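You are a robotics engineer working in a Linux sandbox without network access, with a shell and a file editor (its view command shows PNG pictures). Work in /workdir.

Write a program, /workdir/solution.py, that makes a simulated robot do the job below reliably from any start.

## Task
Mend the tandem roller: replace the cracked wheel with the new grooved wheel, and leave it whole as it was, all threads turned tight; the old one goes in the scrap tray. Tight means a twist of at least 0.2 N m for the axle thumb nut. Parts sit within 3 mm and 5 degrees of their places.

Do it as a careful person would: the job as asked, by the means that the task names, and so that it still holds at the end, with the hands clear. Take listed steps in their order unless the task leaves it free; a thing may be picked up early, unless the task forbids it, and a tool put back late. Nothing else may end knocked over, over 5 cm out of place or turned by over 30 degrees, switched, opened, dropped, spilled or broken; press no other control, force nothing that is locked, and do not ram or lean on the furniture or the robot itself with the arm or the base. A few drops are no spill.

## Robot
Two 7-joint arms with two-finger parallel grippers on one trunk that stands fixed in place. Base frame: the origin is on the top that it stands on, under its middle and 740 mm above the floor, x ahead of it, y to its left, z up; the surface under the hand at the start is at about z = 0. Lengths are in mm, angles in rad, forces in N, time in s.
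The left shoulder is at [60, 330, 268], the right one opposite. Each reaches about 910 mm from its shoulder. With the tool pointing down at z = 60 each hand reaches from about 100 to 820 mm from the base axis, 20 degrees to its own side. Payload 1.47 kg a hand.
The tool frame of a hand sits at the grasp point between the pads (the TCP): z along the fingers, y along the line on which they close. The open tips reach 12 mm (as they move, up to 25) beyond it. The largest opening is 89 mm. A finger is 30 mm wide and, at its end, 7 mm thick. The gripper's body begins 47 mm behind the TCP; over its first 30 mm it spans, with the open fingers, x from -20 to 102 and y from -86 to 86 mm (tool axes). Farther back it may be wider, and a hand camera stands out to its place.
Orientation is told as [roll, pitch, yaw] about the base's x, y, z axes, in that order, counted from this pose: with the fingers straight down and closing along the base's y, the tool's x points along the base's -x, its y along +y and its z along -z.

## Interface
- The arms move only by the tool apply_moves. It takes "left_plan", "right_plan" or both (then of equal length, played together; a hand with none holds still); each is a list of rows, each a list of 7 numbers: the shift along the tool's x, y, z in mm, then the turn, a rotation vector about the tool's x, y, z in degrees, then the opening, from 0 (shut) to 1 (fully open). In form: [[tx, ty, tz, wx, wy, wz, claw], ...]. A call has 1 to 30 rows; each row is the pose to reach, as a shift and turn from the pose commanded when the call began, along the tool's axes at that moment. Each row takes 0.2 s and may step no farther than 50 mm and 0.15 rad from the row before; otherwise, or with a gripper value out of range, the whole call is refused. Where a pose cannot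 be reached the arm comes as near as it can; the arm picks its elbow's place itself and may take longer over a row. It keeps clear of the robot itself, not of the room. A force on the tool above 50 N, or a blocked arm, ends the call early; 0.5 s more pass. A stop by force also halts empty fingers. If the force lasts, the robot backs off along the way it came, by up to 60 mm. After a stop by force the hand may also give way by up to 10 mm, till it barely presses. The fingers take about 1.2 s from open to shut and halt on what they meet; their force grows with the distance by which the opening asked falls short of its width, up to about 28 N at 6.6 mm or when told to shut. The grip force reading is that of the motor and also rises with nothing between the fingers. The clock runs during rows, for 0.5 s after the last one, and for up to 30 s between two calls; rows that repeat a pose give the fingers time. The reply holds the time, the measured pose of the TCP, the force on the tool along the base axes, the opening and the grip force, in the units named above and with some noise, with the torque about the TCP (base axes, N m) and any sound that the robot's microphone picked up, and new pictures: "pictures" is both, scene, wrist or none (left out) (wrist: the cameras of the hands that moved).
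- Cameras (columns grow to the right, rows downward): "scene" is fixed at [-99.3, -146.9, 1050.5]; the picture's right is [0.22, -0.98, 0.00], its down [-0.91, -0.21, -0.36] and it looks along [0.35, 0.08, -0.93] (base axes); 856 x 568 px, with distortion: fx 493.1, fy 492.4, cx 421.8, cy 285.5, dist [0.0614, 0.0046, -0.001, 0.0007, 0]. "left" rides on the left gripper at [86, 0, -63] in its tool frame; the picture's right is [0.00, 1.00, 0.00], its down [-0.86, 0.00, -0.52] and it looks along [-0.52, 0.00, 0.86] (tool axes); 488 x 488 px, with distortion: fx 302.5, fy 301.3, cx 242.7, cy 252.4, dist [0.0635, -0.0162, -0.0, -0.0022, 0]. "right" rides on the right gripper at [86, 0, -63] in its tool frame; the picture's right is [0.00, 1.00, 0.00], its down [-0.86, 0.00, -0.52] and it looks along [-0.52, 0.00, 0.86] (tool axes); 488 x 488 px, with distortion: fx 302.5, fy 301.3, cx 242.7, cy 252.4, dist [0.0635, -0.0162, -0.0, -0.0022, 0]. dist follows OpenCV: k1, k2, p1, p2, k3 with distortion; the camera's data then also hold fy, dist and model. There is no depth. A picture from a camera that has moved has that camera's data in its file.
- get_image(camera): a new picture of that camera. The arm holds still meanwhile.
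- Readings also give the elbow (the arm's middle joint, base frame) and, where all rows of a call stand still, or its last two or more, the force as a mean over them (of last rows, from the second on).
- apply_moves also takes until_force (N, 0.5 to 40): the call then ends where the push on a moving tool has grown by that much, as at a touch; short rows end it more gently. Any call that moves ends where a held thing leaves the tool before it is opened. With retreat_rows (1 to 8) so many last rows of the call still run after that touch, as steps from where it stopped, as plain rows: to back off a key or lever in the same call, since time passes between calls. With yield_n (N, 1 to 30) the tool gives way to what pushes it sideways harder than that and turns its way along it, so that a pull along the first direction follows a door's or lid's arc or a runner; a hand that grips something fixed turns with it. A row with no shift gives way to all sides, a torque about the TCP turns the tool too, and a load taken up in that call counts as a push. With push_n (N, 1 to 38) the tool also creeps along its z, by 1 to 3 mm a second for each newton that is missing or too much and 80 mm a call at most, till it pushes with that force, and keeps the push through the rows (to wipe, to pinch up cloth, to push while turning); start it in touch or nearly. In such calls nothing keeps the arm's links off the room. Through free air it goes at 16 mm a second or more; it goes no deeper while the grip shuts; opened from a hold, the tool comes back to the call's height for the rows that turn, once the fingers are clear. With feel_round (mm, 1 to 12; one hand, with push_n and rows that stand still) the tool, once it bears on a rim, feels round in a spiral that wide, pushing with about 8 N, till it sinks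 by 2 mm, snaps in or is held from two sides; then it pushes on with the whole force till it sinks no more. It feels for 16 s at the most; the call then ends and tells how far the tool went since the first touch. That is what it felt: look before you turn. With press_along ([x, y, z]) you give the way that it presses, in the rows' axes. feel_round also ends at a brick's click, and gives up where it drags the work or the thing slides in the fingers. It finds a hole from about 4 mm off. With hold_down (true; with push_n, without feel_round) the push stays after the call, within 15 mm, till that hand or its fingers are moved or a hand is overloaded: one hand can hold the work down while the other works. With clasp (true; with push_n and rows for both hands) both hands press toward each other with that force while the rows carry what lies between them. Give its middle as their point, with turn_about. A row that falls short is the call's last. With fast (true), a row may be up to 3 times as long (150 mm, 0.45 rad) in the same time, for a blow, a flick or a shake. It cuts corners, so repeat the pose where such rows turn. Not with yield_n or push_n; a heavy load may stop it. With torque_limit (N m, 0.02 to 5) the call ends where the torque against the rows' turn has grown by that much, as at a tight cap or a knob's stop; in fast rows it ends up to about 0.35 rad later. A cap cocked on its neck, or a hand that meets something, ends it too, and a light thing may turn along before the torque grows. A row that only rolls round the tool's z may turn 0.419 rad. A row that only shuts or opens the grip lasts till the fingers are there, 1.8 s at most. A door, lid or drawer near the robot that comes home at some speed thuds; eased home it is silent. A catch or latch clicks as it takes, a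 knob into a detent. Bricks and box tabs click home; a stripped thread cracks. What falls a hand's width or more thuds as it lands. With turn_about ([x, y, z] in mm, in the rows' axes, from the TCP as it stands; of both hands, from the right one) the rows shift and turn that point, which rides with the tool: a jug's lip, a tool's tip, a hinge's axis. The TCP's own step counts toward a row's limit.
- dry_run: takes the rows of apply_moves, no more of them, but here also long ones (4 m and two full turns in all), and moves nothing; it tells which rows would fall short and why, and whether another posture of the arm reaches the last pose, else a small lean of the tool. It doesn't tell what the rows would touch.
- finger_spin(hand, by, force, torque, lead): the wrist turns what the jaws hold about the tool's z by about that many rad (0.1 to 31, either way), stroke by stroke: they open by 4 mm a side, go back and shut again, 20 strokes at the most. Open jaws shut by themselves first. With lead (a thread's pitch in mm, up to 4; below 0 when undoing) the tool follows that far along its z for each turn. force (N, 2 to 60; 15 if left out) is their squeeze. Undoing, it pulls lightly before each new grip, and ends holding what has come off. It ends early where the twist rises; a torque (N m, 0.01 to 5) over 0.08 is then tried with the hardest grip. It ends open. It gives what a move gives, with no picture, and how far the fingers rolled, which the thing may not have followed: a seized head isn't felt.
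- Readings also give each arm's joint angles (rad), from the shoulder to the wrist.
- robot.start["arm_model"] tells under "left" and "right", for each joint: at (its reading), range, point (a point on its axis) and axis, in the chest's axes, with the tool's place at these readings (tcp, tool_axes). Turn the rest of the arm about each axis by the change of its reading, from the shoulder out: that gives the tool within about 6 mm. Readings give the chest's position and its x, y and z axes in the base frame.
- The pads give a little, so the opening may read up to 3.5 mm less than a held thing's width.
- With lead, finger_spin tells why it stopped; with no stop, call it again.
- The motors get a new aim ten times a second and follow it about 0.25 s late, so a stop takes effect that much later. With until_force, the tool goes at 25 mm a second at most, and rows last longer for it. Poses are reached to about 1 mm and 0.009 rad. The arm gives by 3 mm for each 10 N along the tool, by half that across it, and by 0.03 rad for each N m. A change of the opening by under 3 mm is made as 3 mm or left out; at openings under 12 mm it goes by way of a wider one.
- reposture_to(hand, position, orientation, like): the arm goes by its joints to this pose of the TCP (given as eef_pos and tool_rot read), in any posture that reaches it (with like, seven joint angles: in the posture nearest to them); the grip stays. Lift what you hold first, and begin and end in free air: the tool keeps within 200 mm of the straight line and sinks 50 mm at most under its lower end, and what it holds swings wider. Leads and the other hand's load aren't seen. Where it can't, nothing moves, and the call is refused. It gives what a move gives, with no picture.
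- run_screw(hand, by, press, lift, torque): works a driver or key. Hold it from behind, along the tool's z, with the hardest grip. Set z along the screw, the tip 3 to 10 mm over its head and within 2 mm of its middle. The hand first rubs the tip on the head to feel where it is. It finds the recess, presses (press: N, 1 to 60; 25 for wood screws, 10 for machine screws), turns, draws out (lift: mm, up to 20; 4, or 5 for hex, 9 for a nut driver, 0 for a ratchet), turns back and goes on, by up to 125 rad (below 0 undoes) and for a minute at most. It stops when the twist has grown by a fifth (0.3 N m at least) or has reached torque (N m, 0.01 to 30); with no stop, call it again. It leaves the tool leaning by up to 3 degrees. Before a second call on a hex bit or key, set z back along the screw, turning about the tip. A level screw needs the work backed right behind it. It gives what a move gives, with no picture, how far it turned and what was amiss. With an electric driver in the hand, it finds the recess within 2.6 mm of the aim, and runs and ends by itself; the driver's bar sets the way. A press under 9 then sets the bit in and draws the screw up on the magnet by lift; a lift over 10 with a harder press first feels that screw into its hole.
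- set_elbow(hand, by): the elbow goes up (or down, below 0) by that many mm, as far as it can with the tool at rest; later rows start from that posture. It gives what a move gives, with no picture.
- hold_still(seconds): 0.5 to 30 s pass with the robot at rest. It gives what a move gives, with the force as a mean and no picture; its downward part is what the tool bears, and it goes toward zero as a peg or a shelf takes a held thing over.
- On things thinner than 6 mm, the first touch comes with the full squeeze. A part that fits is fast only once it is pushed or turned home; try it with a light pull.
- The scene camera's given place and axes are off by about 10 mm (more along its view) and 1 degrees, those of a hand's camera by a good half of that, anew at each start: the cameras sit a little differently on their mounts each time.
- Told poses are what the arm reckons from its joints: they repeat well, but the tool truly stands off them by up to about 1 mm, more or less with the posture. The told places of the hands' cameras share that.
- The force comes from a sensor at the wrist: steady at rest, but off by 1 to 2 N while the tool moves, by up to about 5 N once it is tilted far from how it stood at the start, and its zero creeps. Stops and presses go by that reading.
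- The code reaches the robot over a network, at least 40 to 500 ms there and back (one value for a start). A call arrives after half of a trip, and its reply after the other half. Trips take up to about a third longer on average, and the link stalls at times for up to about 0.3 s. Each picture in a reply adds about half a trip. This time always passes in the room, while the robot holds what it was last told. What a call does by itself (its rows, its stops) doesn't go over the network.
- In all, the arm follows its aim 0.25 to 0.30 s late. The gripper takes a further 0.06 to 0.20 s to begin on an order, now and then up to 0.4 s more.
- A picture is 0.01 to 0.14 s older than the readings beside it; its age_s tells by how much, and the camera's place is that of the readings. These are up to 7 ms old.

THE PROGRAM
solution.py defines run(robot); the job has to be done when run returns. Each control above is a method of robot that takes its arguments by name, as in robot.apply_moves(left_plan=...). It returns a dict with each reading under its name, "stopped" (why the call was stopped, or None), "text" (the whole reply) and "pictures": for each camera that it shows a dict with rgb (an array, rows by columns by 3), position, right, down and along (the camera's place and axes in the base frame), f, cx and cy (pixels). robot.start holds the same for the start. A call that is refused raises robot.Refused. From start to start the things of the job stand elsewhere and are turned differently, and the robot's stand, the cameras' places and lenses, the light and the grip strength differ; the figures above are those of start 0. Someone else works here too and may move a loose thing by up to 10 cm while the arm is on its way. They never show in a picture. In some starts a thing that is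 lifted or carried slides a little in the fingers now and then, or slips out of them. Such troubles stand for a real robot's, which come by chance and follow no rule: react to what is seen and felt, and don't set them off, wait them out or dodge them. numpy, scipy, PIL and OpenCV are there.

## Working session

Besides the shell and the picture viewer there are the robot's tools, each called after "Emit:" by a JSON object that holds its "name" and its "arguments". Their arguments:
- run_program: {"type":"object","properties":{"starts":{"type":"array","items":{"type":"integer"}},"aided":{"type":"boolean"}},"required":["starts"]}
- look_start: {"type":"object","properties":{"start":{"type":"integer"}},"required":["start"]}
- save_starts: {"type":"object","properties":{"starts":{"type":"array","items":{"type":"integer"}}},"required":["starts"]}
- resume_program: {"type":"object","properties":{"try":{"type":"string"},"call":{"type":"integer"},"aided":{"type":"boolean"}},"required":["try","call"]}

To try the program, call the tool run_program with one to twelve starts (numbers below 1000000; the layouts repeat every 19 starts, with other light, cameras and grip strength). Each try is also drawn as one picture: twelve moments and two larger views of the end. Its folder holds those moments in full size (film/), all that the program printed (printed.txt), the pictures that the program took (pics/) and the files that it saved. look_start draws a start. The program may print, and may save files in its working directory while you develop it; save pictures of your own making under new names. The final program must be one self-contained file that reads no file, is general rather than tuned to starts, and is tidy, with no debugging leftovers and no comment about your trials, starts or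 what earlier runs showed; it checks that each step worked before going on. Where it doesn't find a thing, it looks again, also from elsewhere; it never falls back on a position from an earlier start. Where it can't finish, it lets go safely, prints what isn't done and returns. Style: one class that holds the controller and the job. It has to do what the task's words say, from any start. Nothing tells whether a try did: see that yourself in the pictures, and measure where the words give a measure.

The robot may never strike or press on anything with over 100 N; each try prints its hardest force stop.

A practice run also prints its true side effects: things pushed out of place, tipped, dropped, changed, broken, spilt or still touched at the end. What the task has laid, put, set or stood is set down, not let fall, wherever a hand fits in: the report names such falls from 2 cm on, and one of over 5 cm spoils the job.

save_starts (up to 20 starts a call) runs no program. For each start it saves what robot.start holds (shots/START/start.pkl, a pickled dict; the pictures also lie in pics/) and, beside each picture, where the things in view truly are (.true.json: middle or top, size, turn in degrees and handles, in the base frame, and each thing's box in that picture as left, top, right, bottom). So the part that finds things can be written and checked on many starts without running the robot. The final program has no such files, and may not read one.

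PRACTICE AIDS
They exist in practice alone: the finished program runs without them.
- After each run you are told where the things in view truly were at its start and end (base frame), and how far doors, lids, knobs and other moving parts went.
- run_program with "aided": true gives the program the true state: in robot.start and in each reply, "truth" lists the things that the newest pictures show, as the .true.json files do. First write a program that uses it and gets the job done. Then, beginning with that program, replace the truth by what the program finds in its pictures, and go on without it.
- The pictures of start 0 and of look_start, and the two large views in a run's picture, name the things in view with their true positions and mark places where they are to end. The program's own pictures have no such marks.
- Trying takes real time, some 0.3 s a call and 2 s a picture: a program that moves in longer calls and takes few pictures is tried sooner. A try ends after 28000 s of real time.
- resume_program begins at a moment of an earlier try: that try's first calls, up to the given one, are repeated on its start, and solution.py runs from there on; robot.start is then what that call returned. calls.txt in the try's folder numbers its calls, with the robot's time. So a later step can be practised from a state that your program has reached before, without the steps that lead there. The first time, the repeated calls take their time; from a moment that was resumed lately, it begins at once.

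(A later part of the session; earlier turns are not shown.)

View /workdir/v/a.png

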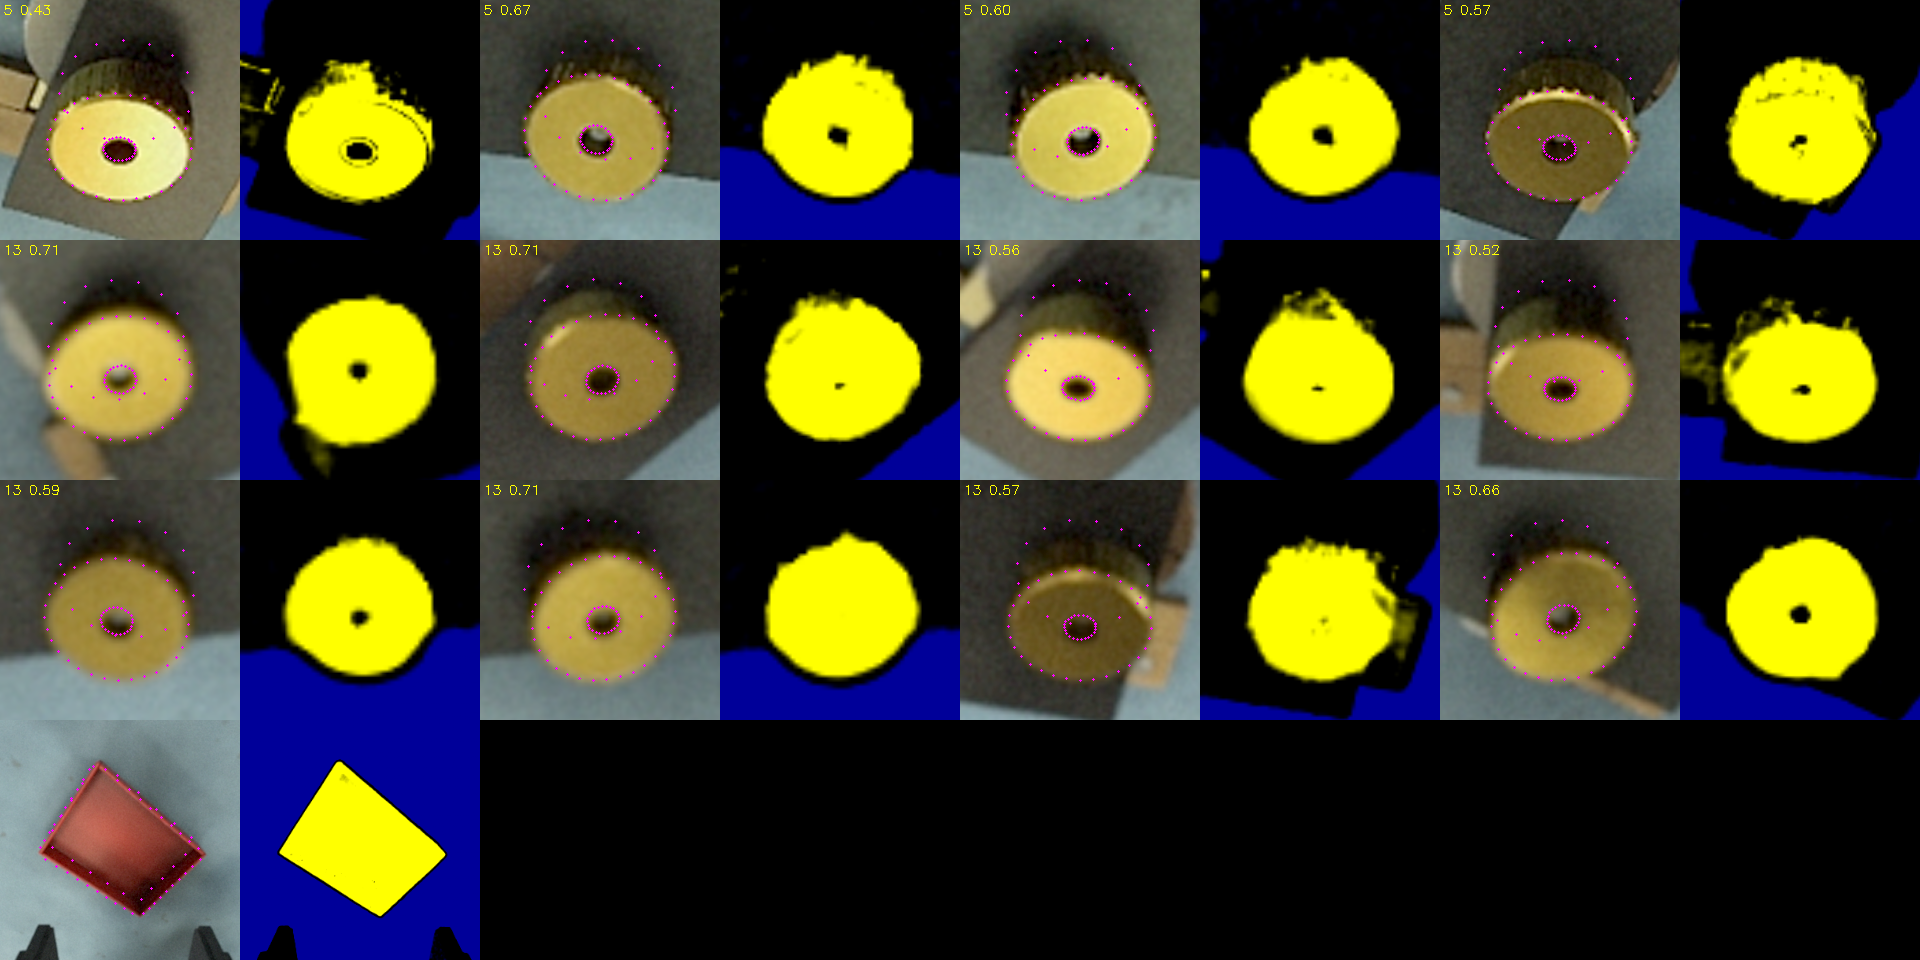

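```bash
cd /workdir && ls && cat mk.sh && wc -l src/*.py dev/*.py && cat src/a_head.py src/b_class.py
```

```text
dev
mk.sh
pics
runs
shots
solution.py
src
start0
v
#!/bin/bash
cd /workdir; cat src/a_head.py src/b_class.py src/c_motion.py src/d_vision.py src/e_job.py dev/hook.py dev/drive.py > solution.py; python3 -c "import solution" && wc -l solution.py
  147 src/a_head.py
   19 src/b_class.py
  205 src/c_motion.py
  164 src/d_vision.py
  521 src/e_job.py
   84 dev/base.py
   12 dev/cols.py
   11 dev/data.py
   25 dev/drive.py
   21 dev/e1.py
   20 dev/e2.py
   14 dev/e3.py
   33 dev/e4.py
   43 dev/e5.py
   12 dev/e6.py
   34 dev/e7.py
   18 dev/e8.py
   29 dev/e9.py
   37 dev/hook.py
   13 dev/mont.py
    6 dev/s1.py
   36 dev/s1b.py
   10 dev/show.py
   35 dev/v1.py
   23 dev/v2.py
   16 dev/v3.py
 1588 total
"""Mend the tandem roller: swap its cracked wheel for the new one.

Lengths are in mm, angles in degrees, and poses are 4 x 4 matrices in the base frame.
A part's frame sits in the middle of its underside. The roller's frame sits on the bench
midway between its studs, with x along them and y toward its back wall. A hand's frame sits
at the TCP, with x toward its camera and z up the wrist.
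"""
import re
from types import SimpleNamespace

import cv2
import numpy as np
from numpy.linalg import inv, norm
from scipy.optimize import least_squares
from scipy.spatial.transform import Rotation

HANDS = ('left', 'right')
FLIP = np.diag([1.0, -1.0, -1.0, 1.0])      # between a hand's frame and its tool frame
FULL_OPENING = 88.9
WRIST_LIMIT = 146                           # roll either way from "camera away from the shoulder"
REACH = (180, 705)                          # of an upright hand, from its shoulder
HAND_LENGTH = 330                           # from the wrist joint to the TCP

STUD_X = 39
STUD_TOP = 48.5
COVER_Y = 8                                 # the cover's middle lies behind the studs
THREAD_START = 43                           # height of a nut's underside where the thread takes
TRAY_FLOOR = 4
PITCH = 1.0
TIGHT = 0.2                                 # N m
BENCH_TONE = np.float32([-0.25, 0.04, 4.85])    # logs of red / green, blue / green and green


def pose(x=0.0, y=0.0, z=0.0, yaw=0.0):
    """An upright pose, or an array of them if the arguments are arrays."""
    x, y, z, yaw = np.broadcast_arrays(x, y, z, np.radians(yaw))
    out = np.zeros(x.shape + (4, 4))
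    out[..., 0, 0] = out[..., 1, 1] = np.cos(yaw)
    out[..., 1, 0] = np.sin(yaw)
    out[..., 0, 1] = -np.sin(yaw)
    out[..., 2, 2] = out[..., 3, 3] = 1
    out[..., :3, 3] = np.stack([x, y, z], -1)
    return out


def motion(steps):
    """Poses from rows of three shifts and a rotation vector."""
    steps = np.asarray(steps, float)
    out = pose(steps[..., 0], steps[..., 1], steps[..., 2])
    out[..., :3, :3] = Rotation.from_rotvec(steps[..., 3:], degrees=True).as_matrix()
    return out


def steps_of(poses):
    """Rows of three shifts and a rotation vector from poses."""
    turns = Rotation.from_matrix(poses[..., :3, :3]).as_rotvec(degrees=True)
    return np.concatenate([poses[..., :3, 3], turns], -1)


def placed(poses, points):
    """Points given in a frame, as they lie once that frame has these poses."""
    return points @ np.swapaxes(poses[..., :3, :3], -1, -2) + poses[..., None, :3, 3]


def raised(frame, by):
    return pose(z=by) @ frame


def apart(one, other):
    """The level distance between poses."""
    return norm(one[..., :2, 3] - other[..., :2, 3], axis=-1)


def wrap(angle):
    return (angle + 180) % 360 - 180


def yaw_and_lean(frame):
    """Split an orientation into a turn about the vertical and the lean that follows it."""
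    axis = np.cross([0, 0, 1], frame[:3, 2])
    lean = axis / max(norm(axis), 1e-9) * np.degrees(np.arctan2(norm(axis), frame[2, 2]))
    upright = motion([0, 0, 0, *-lean]) @ frame
    return np.degrees(np.arctan2(upright[1, 0], upright[0, 0])), lean


def yaw_of(frame):
    return yaw_and_lean(frame)[0]


def leaning(frame, lean):
    """The pose tipped about its own origin by a rotation vector in base axes."""
    return motion([*frame[:3, 3], *lean]) @ pose(*-frame[:3, 3]) @ frame


def ramp(values, zero, one):
    return np.clip((values - zero) / (one - zero), 0, 1)


def circle(radius, count=32):
    """Points round a level circle and their outward normals."""
    angles = np.linspace(0, 2 * np.pi, count, endpoint=False)
    normals = np.stack([np.cos(angles), np.sin(angles), 0 * angles], 1)
    return radius * normals, normals


def rectangle(length, width, count=10):
    """Points round a level rectangle and their outward normals."""
    along = np.linspace(-0.85, 0.85, count)
    sides = [((x, y, 0), (x - y * t, y + x * t, 0))
             for x, y in ((1, 0), (0, 1), (-1, 0), (0, -1)) for t in along]
    normals, points = np.array(sides).transpose(1, 0, 2)
    return points * [length / 2, width / 2, 0], normals


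def prism(outline, height, colour, bores=(), foot=0, **more):
    """An upright shape: its lower and upper outline, and the rims that show on its top."""
    points, normals = outline
    up = np.array([0, 0, height])
    rims = [outline] + [(circle(radius, 24)[0] + [x, y, 0], circle(radius, 24)[1])
                        for x, y, radius in bores]
    return SimpleNamespace(points=np.vstack([points + [0, 0, foot], points + up]),
                           normals=np.vstack([normals, normals]),
                           rims=np.vstack([rim[0] for rim in rims]) + up,
                           rim_normals=np.vstack([rim[1] for rim in rims]),
                           height=height, width=2 * points[:, 1].max(), colour=colour, **more)


def sheet(length, width, slope):
    """A sheet that leans back from its foot, as a shape without thickness."""
    points, normals = rectangle(length, width, 14)
    tip = motion([0, 0, 0, slope, 0, 0])
    return SimpleNamespace(points=np.tile(placed(tip, points + [0, width / 2, 0]), (2, 1)),
                           normals=np.tile(placed(tip, normals), (2, 1)), colour='white')


# grasp: height of the TCP over a part's underside; yaws: the turns that make a difference
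WHEEL_BORES = [(0, 0, 11), (0, 0, 5)]
NUT = prism(circle(13.5), 16, 'brass', [(0, 0, 3)], foot=10, grasp=27.5, yaws=[0])
SPACER = prism(circle(11), 9, 'orange', [(0, 0, 5.2)], grasp=26.5, yaws=[0])
NEW_WHEEL = prism(circle(24), 14, 'white', WHEEL_BORES, grasp=24.5, yaws=[0])
OLD_WHEEL = prism(circle(24), 14, 'brown', WHEEL_BORES, grasp=24.5, yaws=[0])
COVER = prism(rectangle(160, 46), 8.5, 'dark', [(x, -COVER_Y, 3.3) for x in (-STUD_X, STUD_X)],
              grasp=24.2, yaws=range(0, 180, 6))
TRAY = prism(rectangle(130, 100), 30, 'red', yaws=range(0, 180, 10))
LEAFLET = sheet(420, 297, 63)
WHEEL_Z, SPACER_Z, COVER_Z, NUT_Z = 6, 20, 29, 37


class RollerMender:
    """Finds the things, takes the roller apart, swaps the wheel and builds it up again."""

    def __init__(self, robot):
        self.robot = robot
        self.state = robot.start
        self.shoulder = {hand: np.add(robot.start['arm_model'][hand]['point'][0],
                                      robot.start['chest position'])[:2] for hand in HANDS}
        self.opening = dict.fromkeys(HANDS, FULL_OPENING)
        self.hand = self.main_hand = HANDS[0]
        self.load = self.grip = None        # the part in the hand, and its pose there
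        self.mount = {}                     # how a camera sits off its told pose
        self.bench_tone = {}
        self.random = np.random.default_rng(0)
        self.roller = self.leaflet = self.tray = None
        self.overview = []
        self.parts = []
```

```bash
cd /workdir && cat src/c_motion.py
```

```text
    # ------------------------------------------------------------------ arm and gripper

    def command(self, name, **arguments):
        self.state = getattr(self.robot, name)(**arguments)
        return self.state

    def reading(self, name):
        return np.array(self.state[f'{self.hand}_{name}'], float)

    def here(self):
        frame = pose(*self.reading('eef_pos'))
        frame[:3, :3] = Rotation.from_euler('xyz', self.reading('tool_rot')).as_matrix()
        return frame @ pose(yaw=180)

    def polar(self, frame, hand=None):
        """Distance and bearing of a place from the shoulder."""
        x, y = frame[:2, 3] - self.shoulder[hand or self.hand]
        return np.hypot(x, y), np.degrees(np.arctan2(y, x))

    def roll_at(self, frame):
        return wrap(yaw_of(frame) - self.polar(frame)[1])

    def rows(self, poses):
        steps = steps_of(FLIP @ inv(self.here()) @ np.array(poses) @ FLIP)
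        return [[*step, self.opening[self.hand] / FULL_OPENING] for step in steps.tolist()]

    def play(self, poses, **options):
        """Pass through the poses in one call; tell why it stopped early, if it did."""
        stopped = self.command('apply_moves', **{self.hand + '_plan': self.rows(poses)},
                               **options)['stopped']
        self.check_load()
        return stopped

    def check_load(self):
        if self.load and self.reading('width') < 0.6 * self.load.shape.width:
            part, self.load = self.load, None
            part.pose = pose(*self.here()[:2, 3], 0, yaw_of(part.pose))
            part.place = 'lost'
            raise RuntimeError(f'the {part.name} left the fingers')

    def follow(self, poses):
        """Pass through the poses in free air and come to rest at the last one."""
        for first in range(0, len(poses), 29):
            leg = list(poses[first:first + 29])
            stopped = self.play(leg + leg[-1:])
            miss = steps_of(inv(self.here()) @ leg[-1])
            if stopped or norm(miss[:3]) > 6 or norm(miss[3:]) > 4:
                raise RuntimeError(f'the arm did not get through ({stopped or "out of reach"})')

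    def line(self, goal, step=25.0):
        start = self.here()
        whole = steps_of(inv(start) @ goal)
        count = int(np.ceil(max(norm(whole[:3]) / step, norm(whole[3:]) / 7, 1)))
        return start @ motion(np.outer(np.arange(1, count + 1) / count, whole))

    def settle(self, goal):
        """Go to a pose nearby as exactly as the arm can."""
        for _ in range(3):
            miss = steps_of(inv(self.here()) @ goal)
            if norm(miss[:3]) < 0.5 and norm(miss[3:]) < 0.5:
                break
            self.follow(self.line(goal))

    def feel(self, goal, force, step=2.0):
        """Go slowly in a straight line; tell whether something stopped the hand."""
        poses = self.line(goal, step)
        return any(self.play(poses[first:first + 30], until_force=force)
                   for first in range(0, len(poses), 30))

    def roll(self, angle, climb=0.0, step=23.5, **options):
        """Turn the hand about its own axis; tell whether the turn was stopped."""
        count = int(np.ceil(abs(angle) / step + 1e-6))
        share = np.append(np.arange(1, count + 1) / count, 1)
        return self.play(self.here() @ pose(z=climb * share, yaw=angle * share), **options)

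    def jaws(self, opening):
        self.opening[self.hand] = opening
        self.play([self.here()])

    def first_short(self, poses):
        """The index of the first pose that the arm could not reach, or None."""
        text = self.robot.dry_run(**{self.hand + '_plan': self.rows(poses)})['text']
        short = re.search(r'fall short: rows? (\d+)', text)
        return int(short.group(1)) - 1 if short else None

    def home(self):
        """The pose in which the upper arm stands upright, high over everything."""
        x, y = self.shoulder[self.hand]
        return pose(x + 412, y, 509, 0)

    def take_posture(self, twist=0.0):
        """At home, bring the elbow to the top; a twist swings the shoulder's housing aside."""
        self.command('reposture_to', hand=self.hand, position=self.home()[:3, 3].tolist(),
                     orientation=[0.0, 0.0, np.pi], like=[twist, 0.0, -twist, 1.2, 0.0, 1.9, 0.0])

    def get_ready(self):
        """Rise, unwind the wrist and go home."""
        self.follow(self.line(raised(self.here(), 480 - self.here()[2, 3]), step=40))
        self.roll(np.degrees(self.reading('joint angles')[6]) * (-1 if self.hand == 'left' else 1))
        self.travel(self.home())
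        self.take_posture()

    def use(self, hand):
        """Put the working arm away and work with this one."""
        if hand != self.hand:
            self.travel(self.home())
            self.take_posture(twist=np.pi / 2)
            self.hand = hand
            self.take_posture()

    # ------------------------------------------------------------------ room to move

    def hull(self, opening):
        """Points that outline the hand and what it holds, in the hand's frame."""
        tip = -np.interp(opening, (27, 49, 62, 75, 89), (25, 22.4, 20, 17, 12))
        points = [(x, side * (opening / 2 + out), tip + up)
                  for x in (-15, 0, 15) for side in (-1, 1)
                  for out, up in ((0, 0), (7, 0), (7, 9), (10, 17), (10, 28), (18, 40), (28, 55))]
        points += [(x, y, z) for z in (47, 90, 130) for x, y in (
            (-25, -70), (25, -70), (-25, 70), (25, 70), (-40, 0), (65, -35), (65, 35),
            (102, -30), (102, 0), (102, 30))]
        points += [(x, y, z) for x, y, _ in circle(55, 8)[0] for z in (170, 220, 270)]
        if self.load:
            points += list(placed(self.grip, self.load.shape.points))
        return np.array(points, float)

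    def obstacles(self, but=None):
        """Boxes as (pose, half length, half width, height, rise per mm from the front)."""
        boxes = []
        if self.roller is not None and (but is None or but.place != 'roller'):
            boxes += [(self.roller @ pose(y=COVER_Y), 82, 32, 53, None),
                      (self.roller @ pose(y=COVER_Y), 100, 42, 12, None)]
        if self.leaflet is not None:
            boxes.append((self.leaflet @ pose(y=97), 212, 97, 267, 2.0))
        if self.tray is not None:
            boxes += [(self.tray @ pose(x=side * 62.5), 3, 50, 30, None) for side in (-1, 1)]
            boxes += [(self.tray @ pose(y=side * 47.5), 65, 3, 30, None) for side in (-1, 1)]
        boxes += [(part.pose, *np.abs(part.shape.points[:, :2]).max(0),
                   part.pose[2, 3] + part.shape.height, None)
                  for part in self.parts if part.place in ('bench', 'tray') and part is not but]
        return boxes

    def overlap(self, poses, opening, margin, but=None):
        """How far the hand at each pose would have to rise to clear what stands within a margin."""
        points = placed(np.array(poses), self.hull(opening))
        depth = np.full(points.shape[:-1], -np.inf)
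        for frame, length, width, height, rise in self.obstacles(but):
            x, y = np.moveaxis((points[..., :2] - frame[:2, 3]) @ frame[:2, :2], -1, 0)
            top = np.minimum(height, rise * (y + width + margin)) if rise else height
            over = (np.abs(x) < length + margin) & (np.abs(y) < width + margin)
            depth = np.where(over, np.maximum(depth, top - points[..., 2]), depth)
        return depth.max(-1)

    def clearance(self, frame, opening, but=None):
        """The widest of a few margins that the hand keeps at a pose, or 0."""
        return next((margin for margin in (25, 14, 8, 4, 1)
                     if self.overlap(frame, opening, margin, but) <= 0), 0)

    def route(self, goal):
        """Poses that swing round the shoulder to the goal, as low as is safe."""
        start = self.here()
        ends = []
        for frame in (start, goal):
            ends.append([*self.polar(frame), frame[2, 3], self.roll_at(frame),
                         *yaw_and_lean(frame)[1]])
        change = np.subtract(ends[1], ends[0])
        change[1] = wrap(change[1])
        length = np.hypot(change[0], np.radians(change[1]) * max(ends[0][0], ends[1][0]))
        turn = np.hypot(change[1] + change[3], norm(change[4:]))
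        count = int(np.ceil(max(np.hypot(length, change[2]) / 32, turn / 7.5, 1)))
        poses = []
        for share in np.linspace(0, 1, count + 1):
            radius, bearing, z, roll, *lean = ends[0] + share * change
            frame = pose(*self.shoulder[self.hand], z, bearing) @ pose(radius, yaw=roll)
            poses.append(leaning(frame, lean))
        lift = np.maximum(self.overlap(poses, self.opening[self.hand], 24) + 9, 0)
        spacing = np.abs(np.subtract.outer(range(count + 1), range(count + 1)))
        lift = (lift - 12 * np.maximum(spacing - 1, 0)).max(1).clip(0)
        up = np.linspace(0, lift[0], int(lift[0] / 25) + 2)[1:]
        down = np.linspace(lift[-1], 0, int(lift[-1] / 25) + 2)
        return ([raised(start, by) for by in up if by > 0]
                + [raised(frame, by) for frame, by in zip(poses[1:], lift[1:])]
                + [raised(goal, by) for by in down if lift[-1] > 0])

    def travel(self, goal):
        self.follow(self.route(goal))

    def can_reach(self, *stops):
        """Whether the arm can travel to the first pose and go on through the others."""
        if abs(self.roll_at(stops[0])) > WRIST_LIMIT:
            return False
        poses = self.route(stops[0])
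        stride = 3 + len(poses) // 25
        return self.first_short(poses[::-stride][::-1] + list(stops[1:])) is None

    def least_lean(self, frame, hand=None):
        """How far the fingers must point outward (or inward, below 0) to get to a place."""
        radius = self.polar(frame, hand)[0]
        return np.degrees(np.arcsin(np.clip((radius - np.clip(radius, *REACH)) / HAND_LENGTH, -1, 1)))

    def outward(self, frame, angle):
        """The pose tipped so that the fingers point away from the shoulder."""
        bearing = np.radians(self.polar(frame)[1])
        return leaning(frame, angle * np.array([np.sin(bearing), -np.cos(bearing), 0]))
```

```bash
cd /workdir && cat src/d_vision.py
```

```text
    # ------------------------------------------------------------------ pictures

    def look(self, camera=None):
        camera = camera or self.hand
        return self.view(camera, self.robot.get_image(camera=camera)['pictures'][camera])

    def view(self, camera, picture):
        """A picture with its camera's pose and, for each colour, how much each pixel has it."""
        told = np.eye(4)
        told[:3] = np.column_stack([picture[key] for key in ('right', 'down', 'along', 'position')])
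        logs = np.log(cv2.GaussianBlur(picture['rgb'].astype(np.float32), (0, 0), 0.7) + 6)
        tones = np.dstack([logs[..., 0] - logs[..., 1], logs[..., 2] - logs[..., 1], logs[..., 1]])
        red, blue, light = cv2.split(tones)
        bluish = (blue - red > 0.15) & (blue > -0.12) & (red < -0.08) & (light > 3.8)
        if bluish.mean() > 0.03:
            self.bench_tone[camera] = np.median(tones[bluish], 0)
        red, blue, light = cv2.split(tones - self.bench_tone.get(camera, BENCH_TONE))
        warm = ramp(red, 0.09, 0.17)
        neutral = warm * ramp(red, 0.47, 0.39) * ramp(blue, -0.5, -0.38)
        glint = ramp(light, 0.25, 0.45) * warm * ramp(blue, -0.2, -0.35)
        layers = dict(
            bench=(1 - warm) * ramp(red, -0.25, -0.17) * ramp(blue, -0.25, -0.15)
            * ramp(light, -1.4, -1.1),
            white=neutral * ramp(light, -0.7, -0.4),
            dark=neutral * ramp(light, 0.1, -0.2),
            brass=np.maximum(glint, ramp(blue, -0.55, -0.8) * ramp(red, 0.22, 0.3)
                             * ramp(red, 0.8, 0.65)),
            brown=ramp(red, 0.34, 0.46) * ramp(red, 0.95, 0.8) * ramp(blue, -0.95, -0.8)
            * ramp(light, 0.2, -0.1),
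            orange=ramp(red, 0.6, 0.85) * ramp(blue, -0.3, -0.5),
            red=ramp(red, 0.55, 0.85) * ramp(blue, -0.7, -0.5),
            logs=logs)
        return SimpleNamespace(camera=camera, told=told, layers=layers, dist=picture['dist'],
                               focal=(picture['f'], picture['fy']),
                               centre=(picture['cx'], picture['cy']))

    def project(self, view, points, mount=None):
        """The pixels of points; those far outside of the view land outside of the picture."""
        mount = self.mount.get(view.camera, np.eye(4)) if mount is None else mount
        camera = view.told @ mount
        x, y, z = np.moveaxis((points - camera[:3, 3]) @ camera[:3, :3], -1, 0)
        z = np.maximum(z, 1e-3)
        x, y = np.clip(x / z, -1.3, 1.3), np.clip(y / z, -1.3, 1.3)
        k1, k2, p1, p2, k3 = view.dist
        rr = x * x + y * y
        stretch = 1 + rr * (k1 + rr * (k2 + rr * k3)) + 2 * (p1 * y + p2 * x)
        return np.stack([x * stretch + p2 * rr, y * stretch + p1 * rr], -1) * view.focal + view.centre

    def sample(self, view, layer, poses, points):
        """A layer's values at the points for each of the poses; 0 outside of the picture."""
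        pixels = self.project(view, placed(poses.reshape(-1, 4, 4), points)).astype(np.float32)
        return np.concatenate([cv2.remap(view.layers[layer], pixels[first:first + 30000], None,
                                         cv2.INTER_LINEAR) for first in range(0, len(pixels), 30000)])

    def outline_match(self, view, shape, poses, margin, ground=None):
        """The share of the silhouette that has the shape's colour inside and the ground outside."""
        def ring(layer, shift):
            values = self.sample(view, layer, poses, shape.points + shift * shape.normals)
            return values.reshape(len(values), 2, -1)
        outside = ring(ground, margin) if ground else 1 - ring(shape.colour, margin)
        return (ring(shape.colour, -margin).min(1) * outside.max(1)).mean(1)

    def rim_match(self, view, shape, poses):
        """How sharply the picture changes across the rims of the shape's top."""
        inner, outer = (self.sample(view, 'logs', poses, shape.rims + shift * shape.rim_normals)
                        for shift in (-0.5, 0.5))
        change = norm(inner - outer, axis=-1)
        return (change / (change + 0.6)).mean(1)

    def roller_match(self, view, poses, margin):
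        """Two nuts on a dark cover, with bench all round."""
        nuts = [self.outline_match(view, NUT, poses @ pose(x, 0, NUT_Z), margin)
                for x in (-STUD_X, STUD_X)]
        cover = self.outline_match(view, COVER, poses @ pose(0, COVER_Y, COVER_Z), margin, 'bench')
        around = self.sample(view, 'bench', poses, rectangle(230, 130)[0]).mean(1)
        return (nuts[0] * nuts[1] * cover * around) ** 0.25

    def refine(self, match, start, spread, rounds=6, count=200):
        """Draw poses ever closer round the best ones; give the result and how well it matches."""
        middle, cover = np.zeros(6), np.diag(np.square(spread)).astype(float)
        for _ in range(rounds):
            steps = self.random.multivariate_normal(middle, cover, count)
            best = steps[np.argsort(match(start @ motion(steps)))[-count // 8:]]
            middle, cover = best.mean(0), 0.85 * np.cov(best.T) + 0.15 * cover
        frame = start @ motion(middle)
        return frame, float(match(frame[None])[0])

    def sharpen(self, view, shape, start, spread, ground=None):
        """Fit a shape that lies near a pose: by its silhouette, then by its rims."""
        frame, _ = self.refine(lambda poses: self.outline_match(view, shape, poses, 4.5, ground)
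                               + self.outline_match(view, shape, poses, 2, ground), start, spread)
        if shape is TRAY:
            return frame, float(self.outline_match(view, shape, frame, 5, ground)[0])
        frame, _ = self.refine(lambda poses: self.rim_match(view, shape, poses)
                               + 0.2 * self.outline_match(view, shape, poses, 1.2, ground),
                               frame, np.minimum(spread, [0.8, 0.8, 0.8, 2, 2, 0.5]))
        return frame, float(self.outline_match(view, shape, frame, 3, ground)[0])

    def grid(self, centre, radius, step, z=0.0):
        x, y = np.mgrid[-radius:radius + 1:step, -radius:radius + 1:step].reshape(2, -1)
        near = np.hypot(x, y) <= radius
        return pose(centre[0, 3] + x[near], centre[1, 3] + y[near], z)

    def sightings(self, view, shape, places, margin, ground='bench', count=4):
        """The few best matches of a shape at these places, well apart, as (match, pose)."""
        inside = shape.points[len(shape.points) // 2:] * [0.7, 0.3, 1]
        places = places[self.sample(view, shape.colour, places, inside[::8]).mean(1) > 0.25]
        poses = (places[:, None] @ pose(yaw=list(shape.yaws))).reshape(-1, 4, 4)
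        found = []
        matches = self.outline_match(view, shape, poses, margin, ground) if len(poses) else []
        while len(found) < count and np.max(matches, initial=0) > 0.15:
            best = np.argmax(matches)
            found.append((float(matches[best]), poses[best]))
            matches[apart(poses, poses[best]) < 0.8 * shape.width] = 0
        return found

    def roller_sightings(self, view, places):
        found = []
        for _, nut in self.sightings(view, NUT, raised(places, NUT_Z), 4, None, count=12):
            poses = raised(nut, -NUT_Z) @ pose(yaw=np.arange(0, 360, 4)) @ pose(STUD_X)
            poses = np.concatenate([poses, poses @ pose(yaw=180)])
            matches = self.roller_match(view, poses, 4)
            if matches.max() > 0.3:
                found.append(self.refine(lambda tried: self.roller_match(view, tried, 3),
                                         poses[np.argmax(matches)], [2, 2, 0, 0, 0, 2], 3, 80)[::-1])
        return found

    @staticmethod
    def agreed(sightings):
        """Places sorted by how strongly the views agree on them, from a list for each view."""
        left = [found for in_view in sightings for found in in_view]

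        def support(frame):
            return sum(max([match ** 3 for match, other in in_view if apart(frame, other) < 35],
                           default=0) for in_view in sightings)
        places = []
        for _, frame in sorted(left, key=lambda found: -support(found[1]) - found[0]):
            if all(apart(frame, other) > 45 for other in places):
                places.append(frame)
        return places

    def find_leaflet(self, views):
        """The leaflet's easel, as the pose of the middle of its foot, or None."""
        def match(poses, margin):
            total = 0
            for view in views:
                inner, outer = (self.sample(view, 'white', poses, edge[::2, :][:28])
                                for edge in (LEAFLET.points - margin * LEAFLET.normals,
                                             LEAFLET.points + margin * LEAFLET.normals))
                front = self.sample(view, 'bench', poses, foot - [0, margin, 0])
                back = self.sample(view, 'white', poses, foot + [0, 0.45 * margin, 0.9 * margin])
                total = total + (inner - outer).mean(1) + (front * back).mean(1)
            return total
        foot = np.outer(np.linspace(-190, 190, 8), [1, 0, 0])
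        places = self.grid(self.roller, 520, 30)
        poses = (places[:, None] @ pose(yaw=np.arange(0, 360, 15))).reshape(-1, 4, 4)
        poses = poses[(inv(poses) @ self.roller)[:, 1, 3] < 0]
        fits = [self.refine(lambda tried: match(tried, 22) + match(tried, 8), poses[index],
                            [20, 15, 0, 0, 0, 6], 6, 120)
                for index in np.argsort(match(poses, 25))[-3:]]
        frame, value = max(fits, key=lambda fit: fit[1])
        self.note('leaflet', frame, value)
        return frame if value > 1 else None
```

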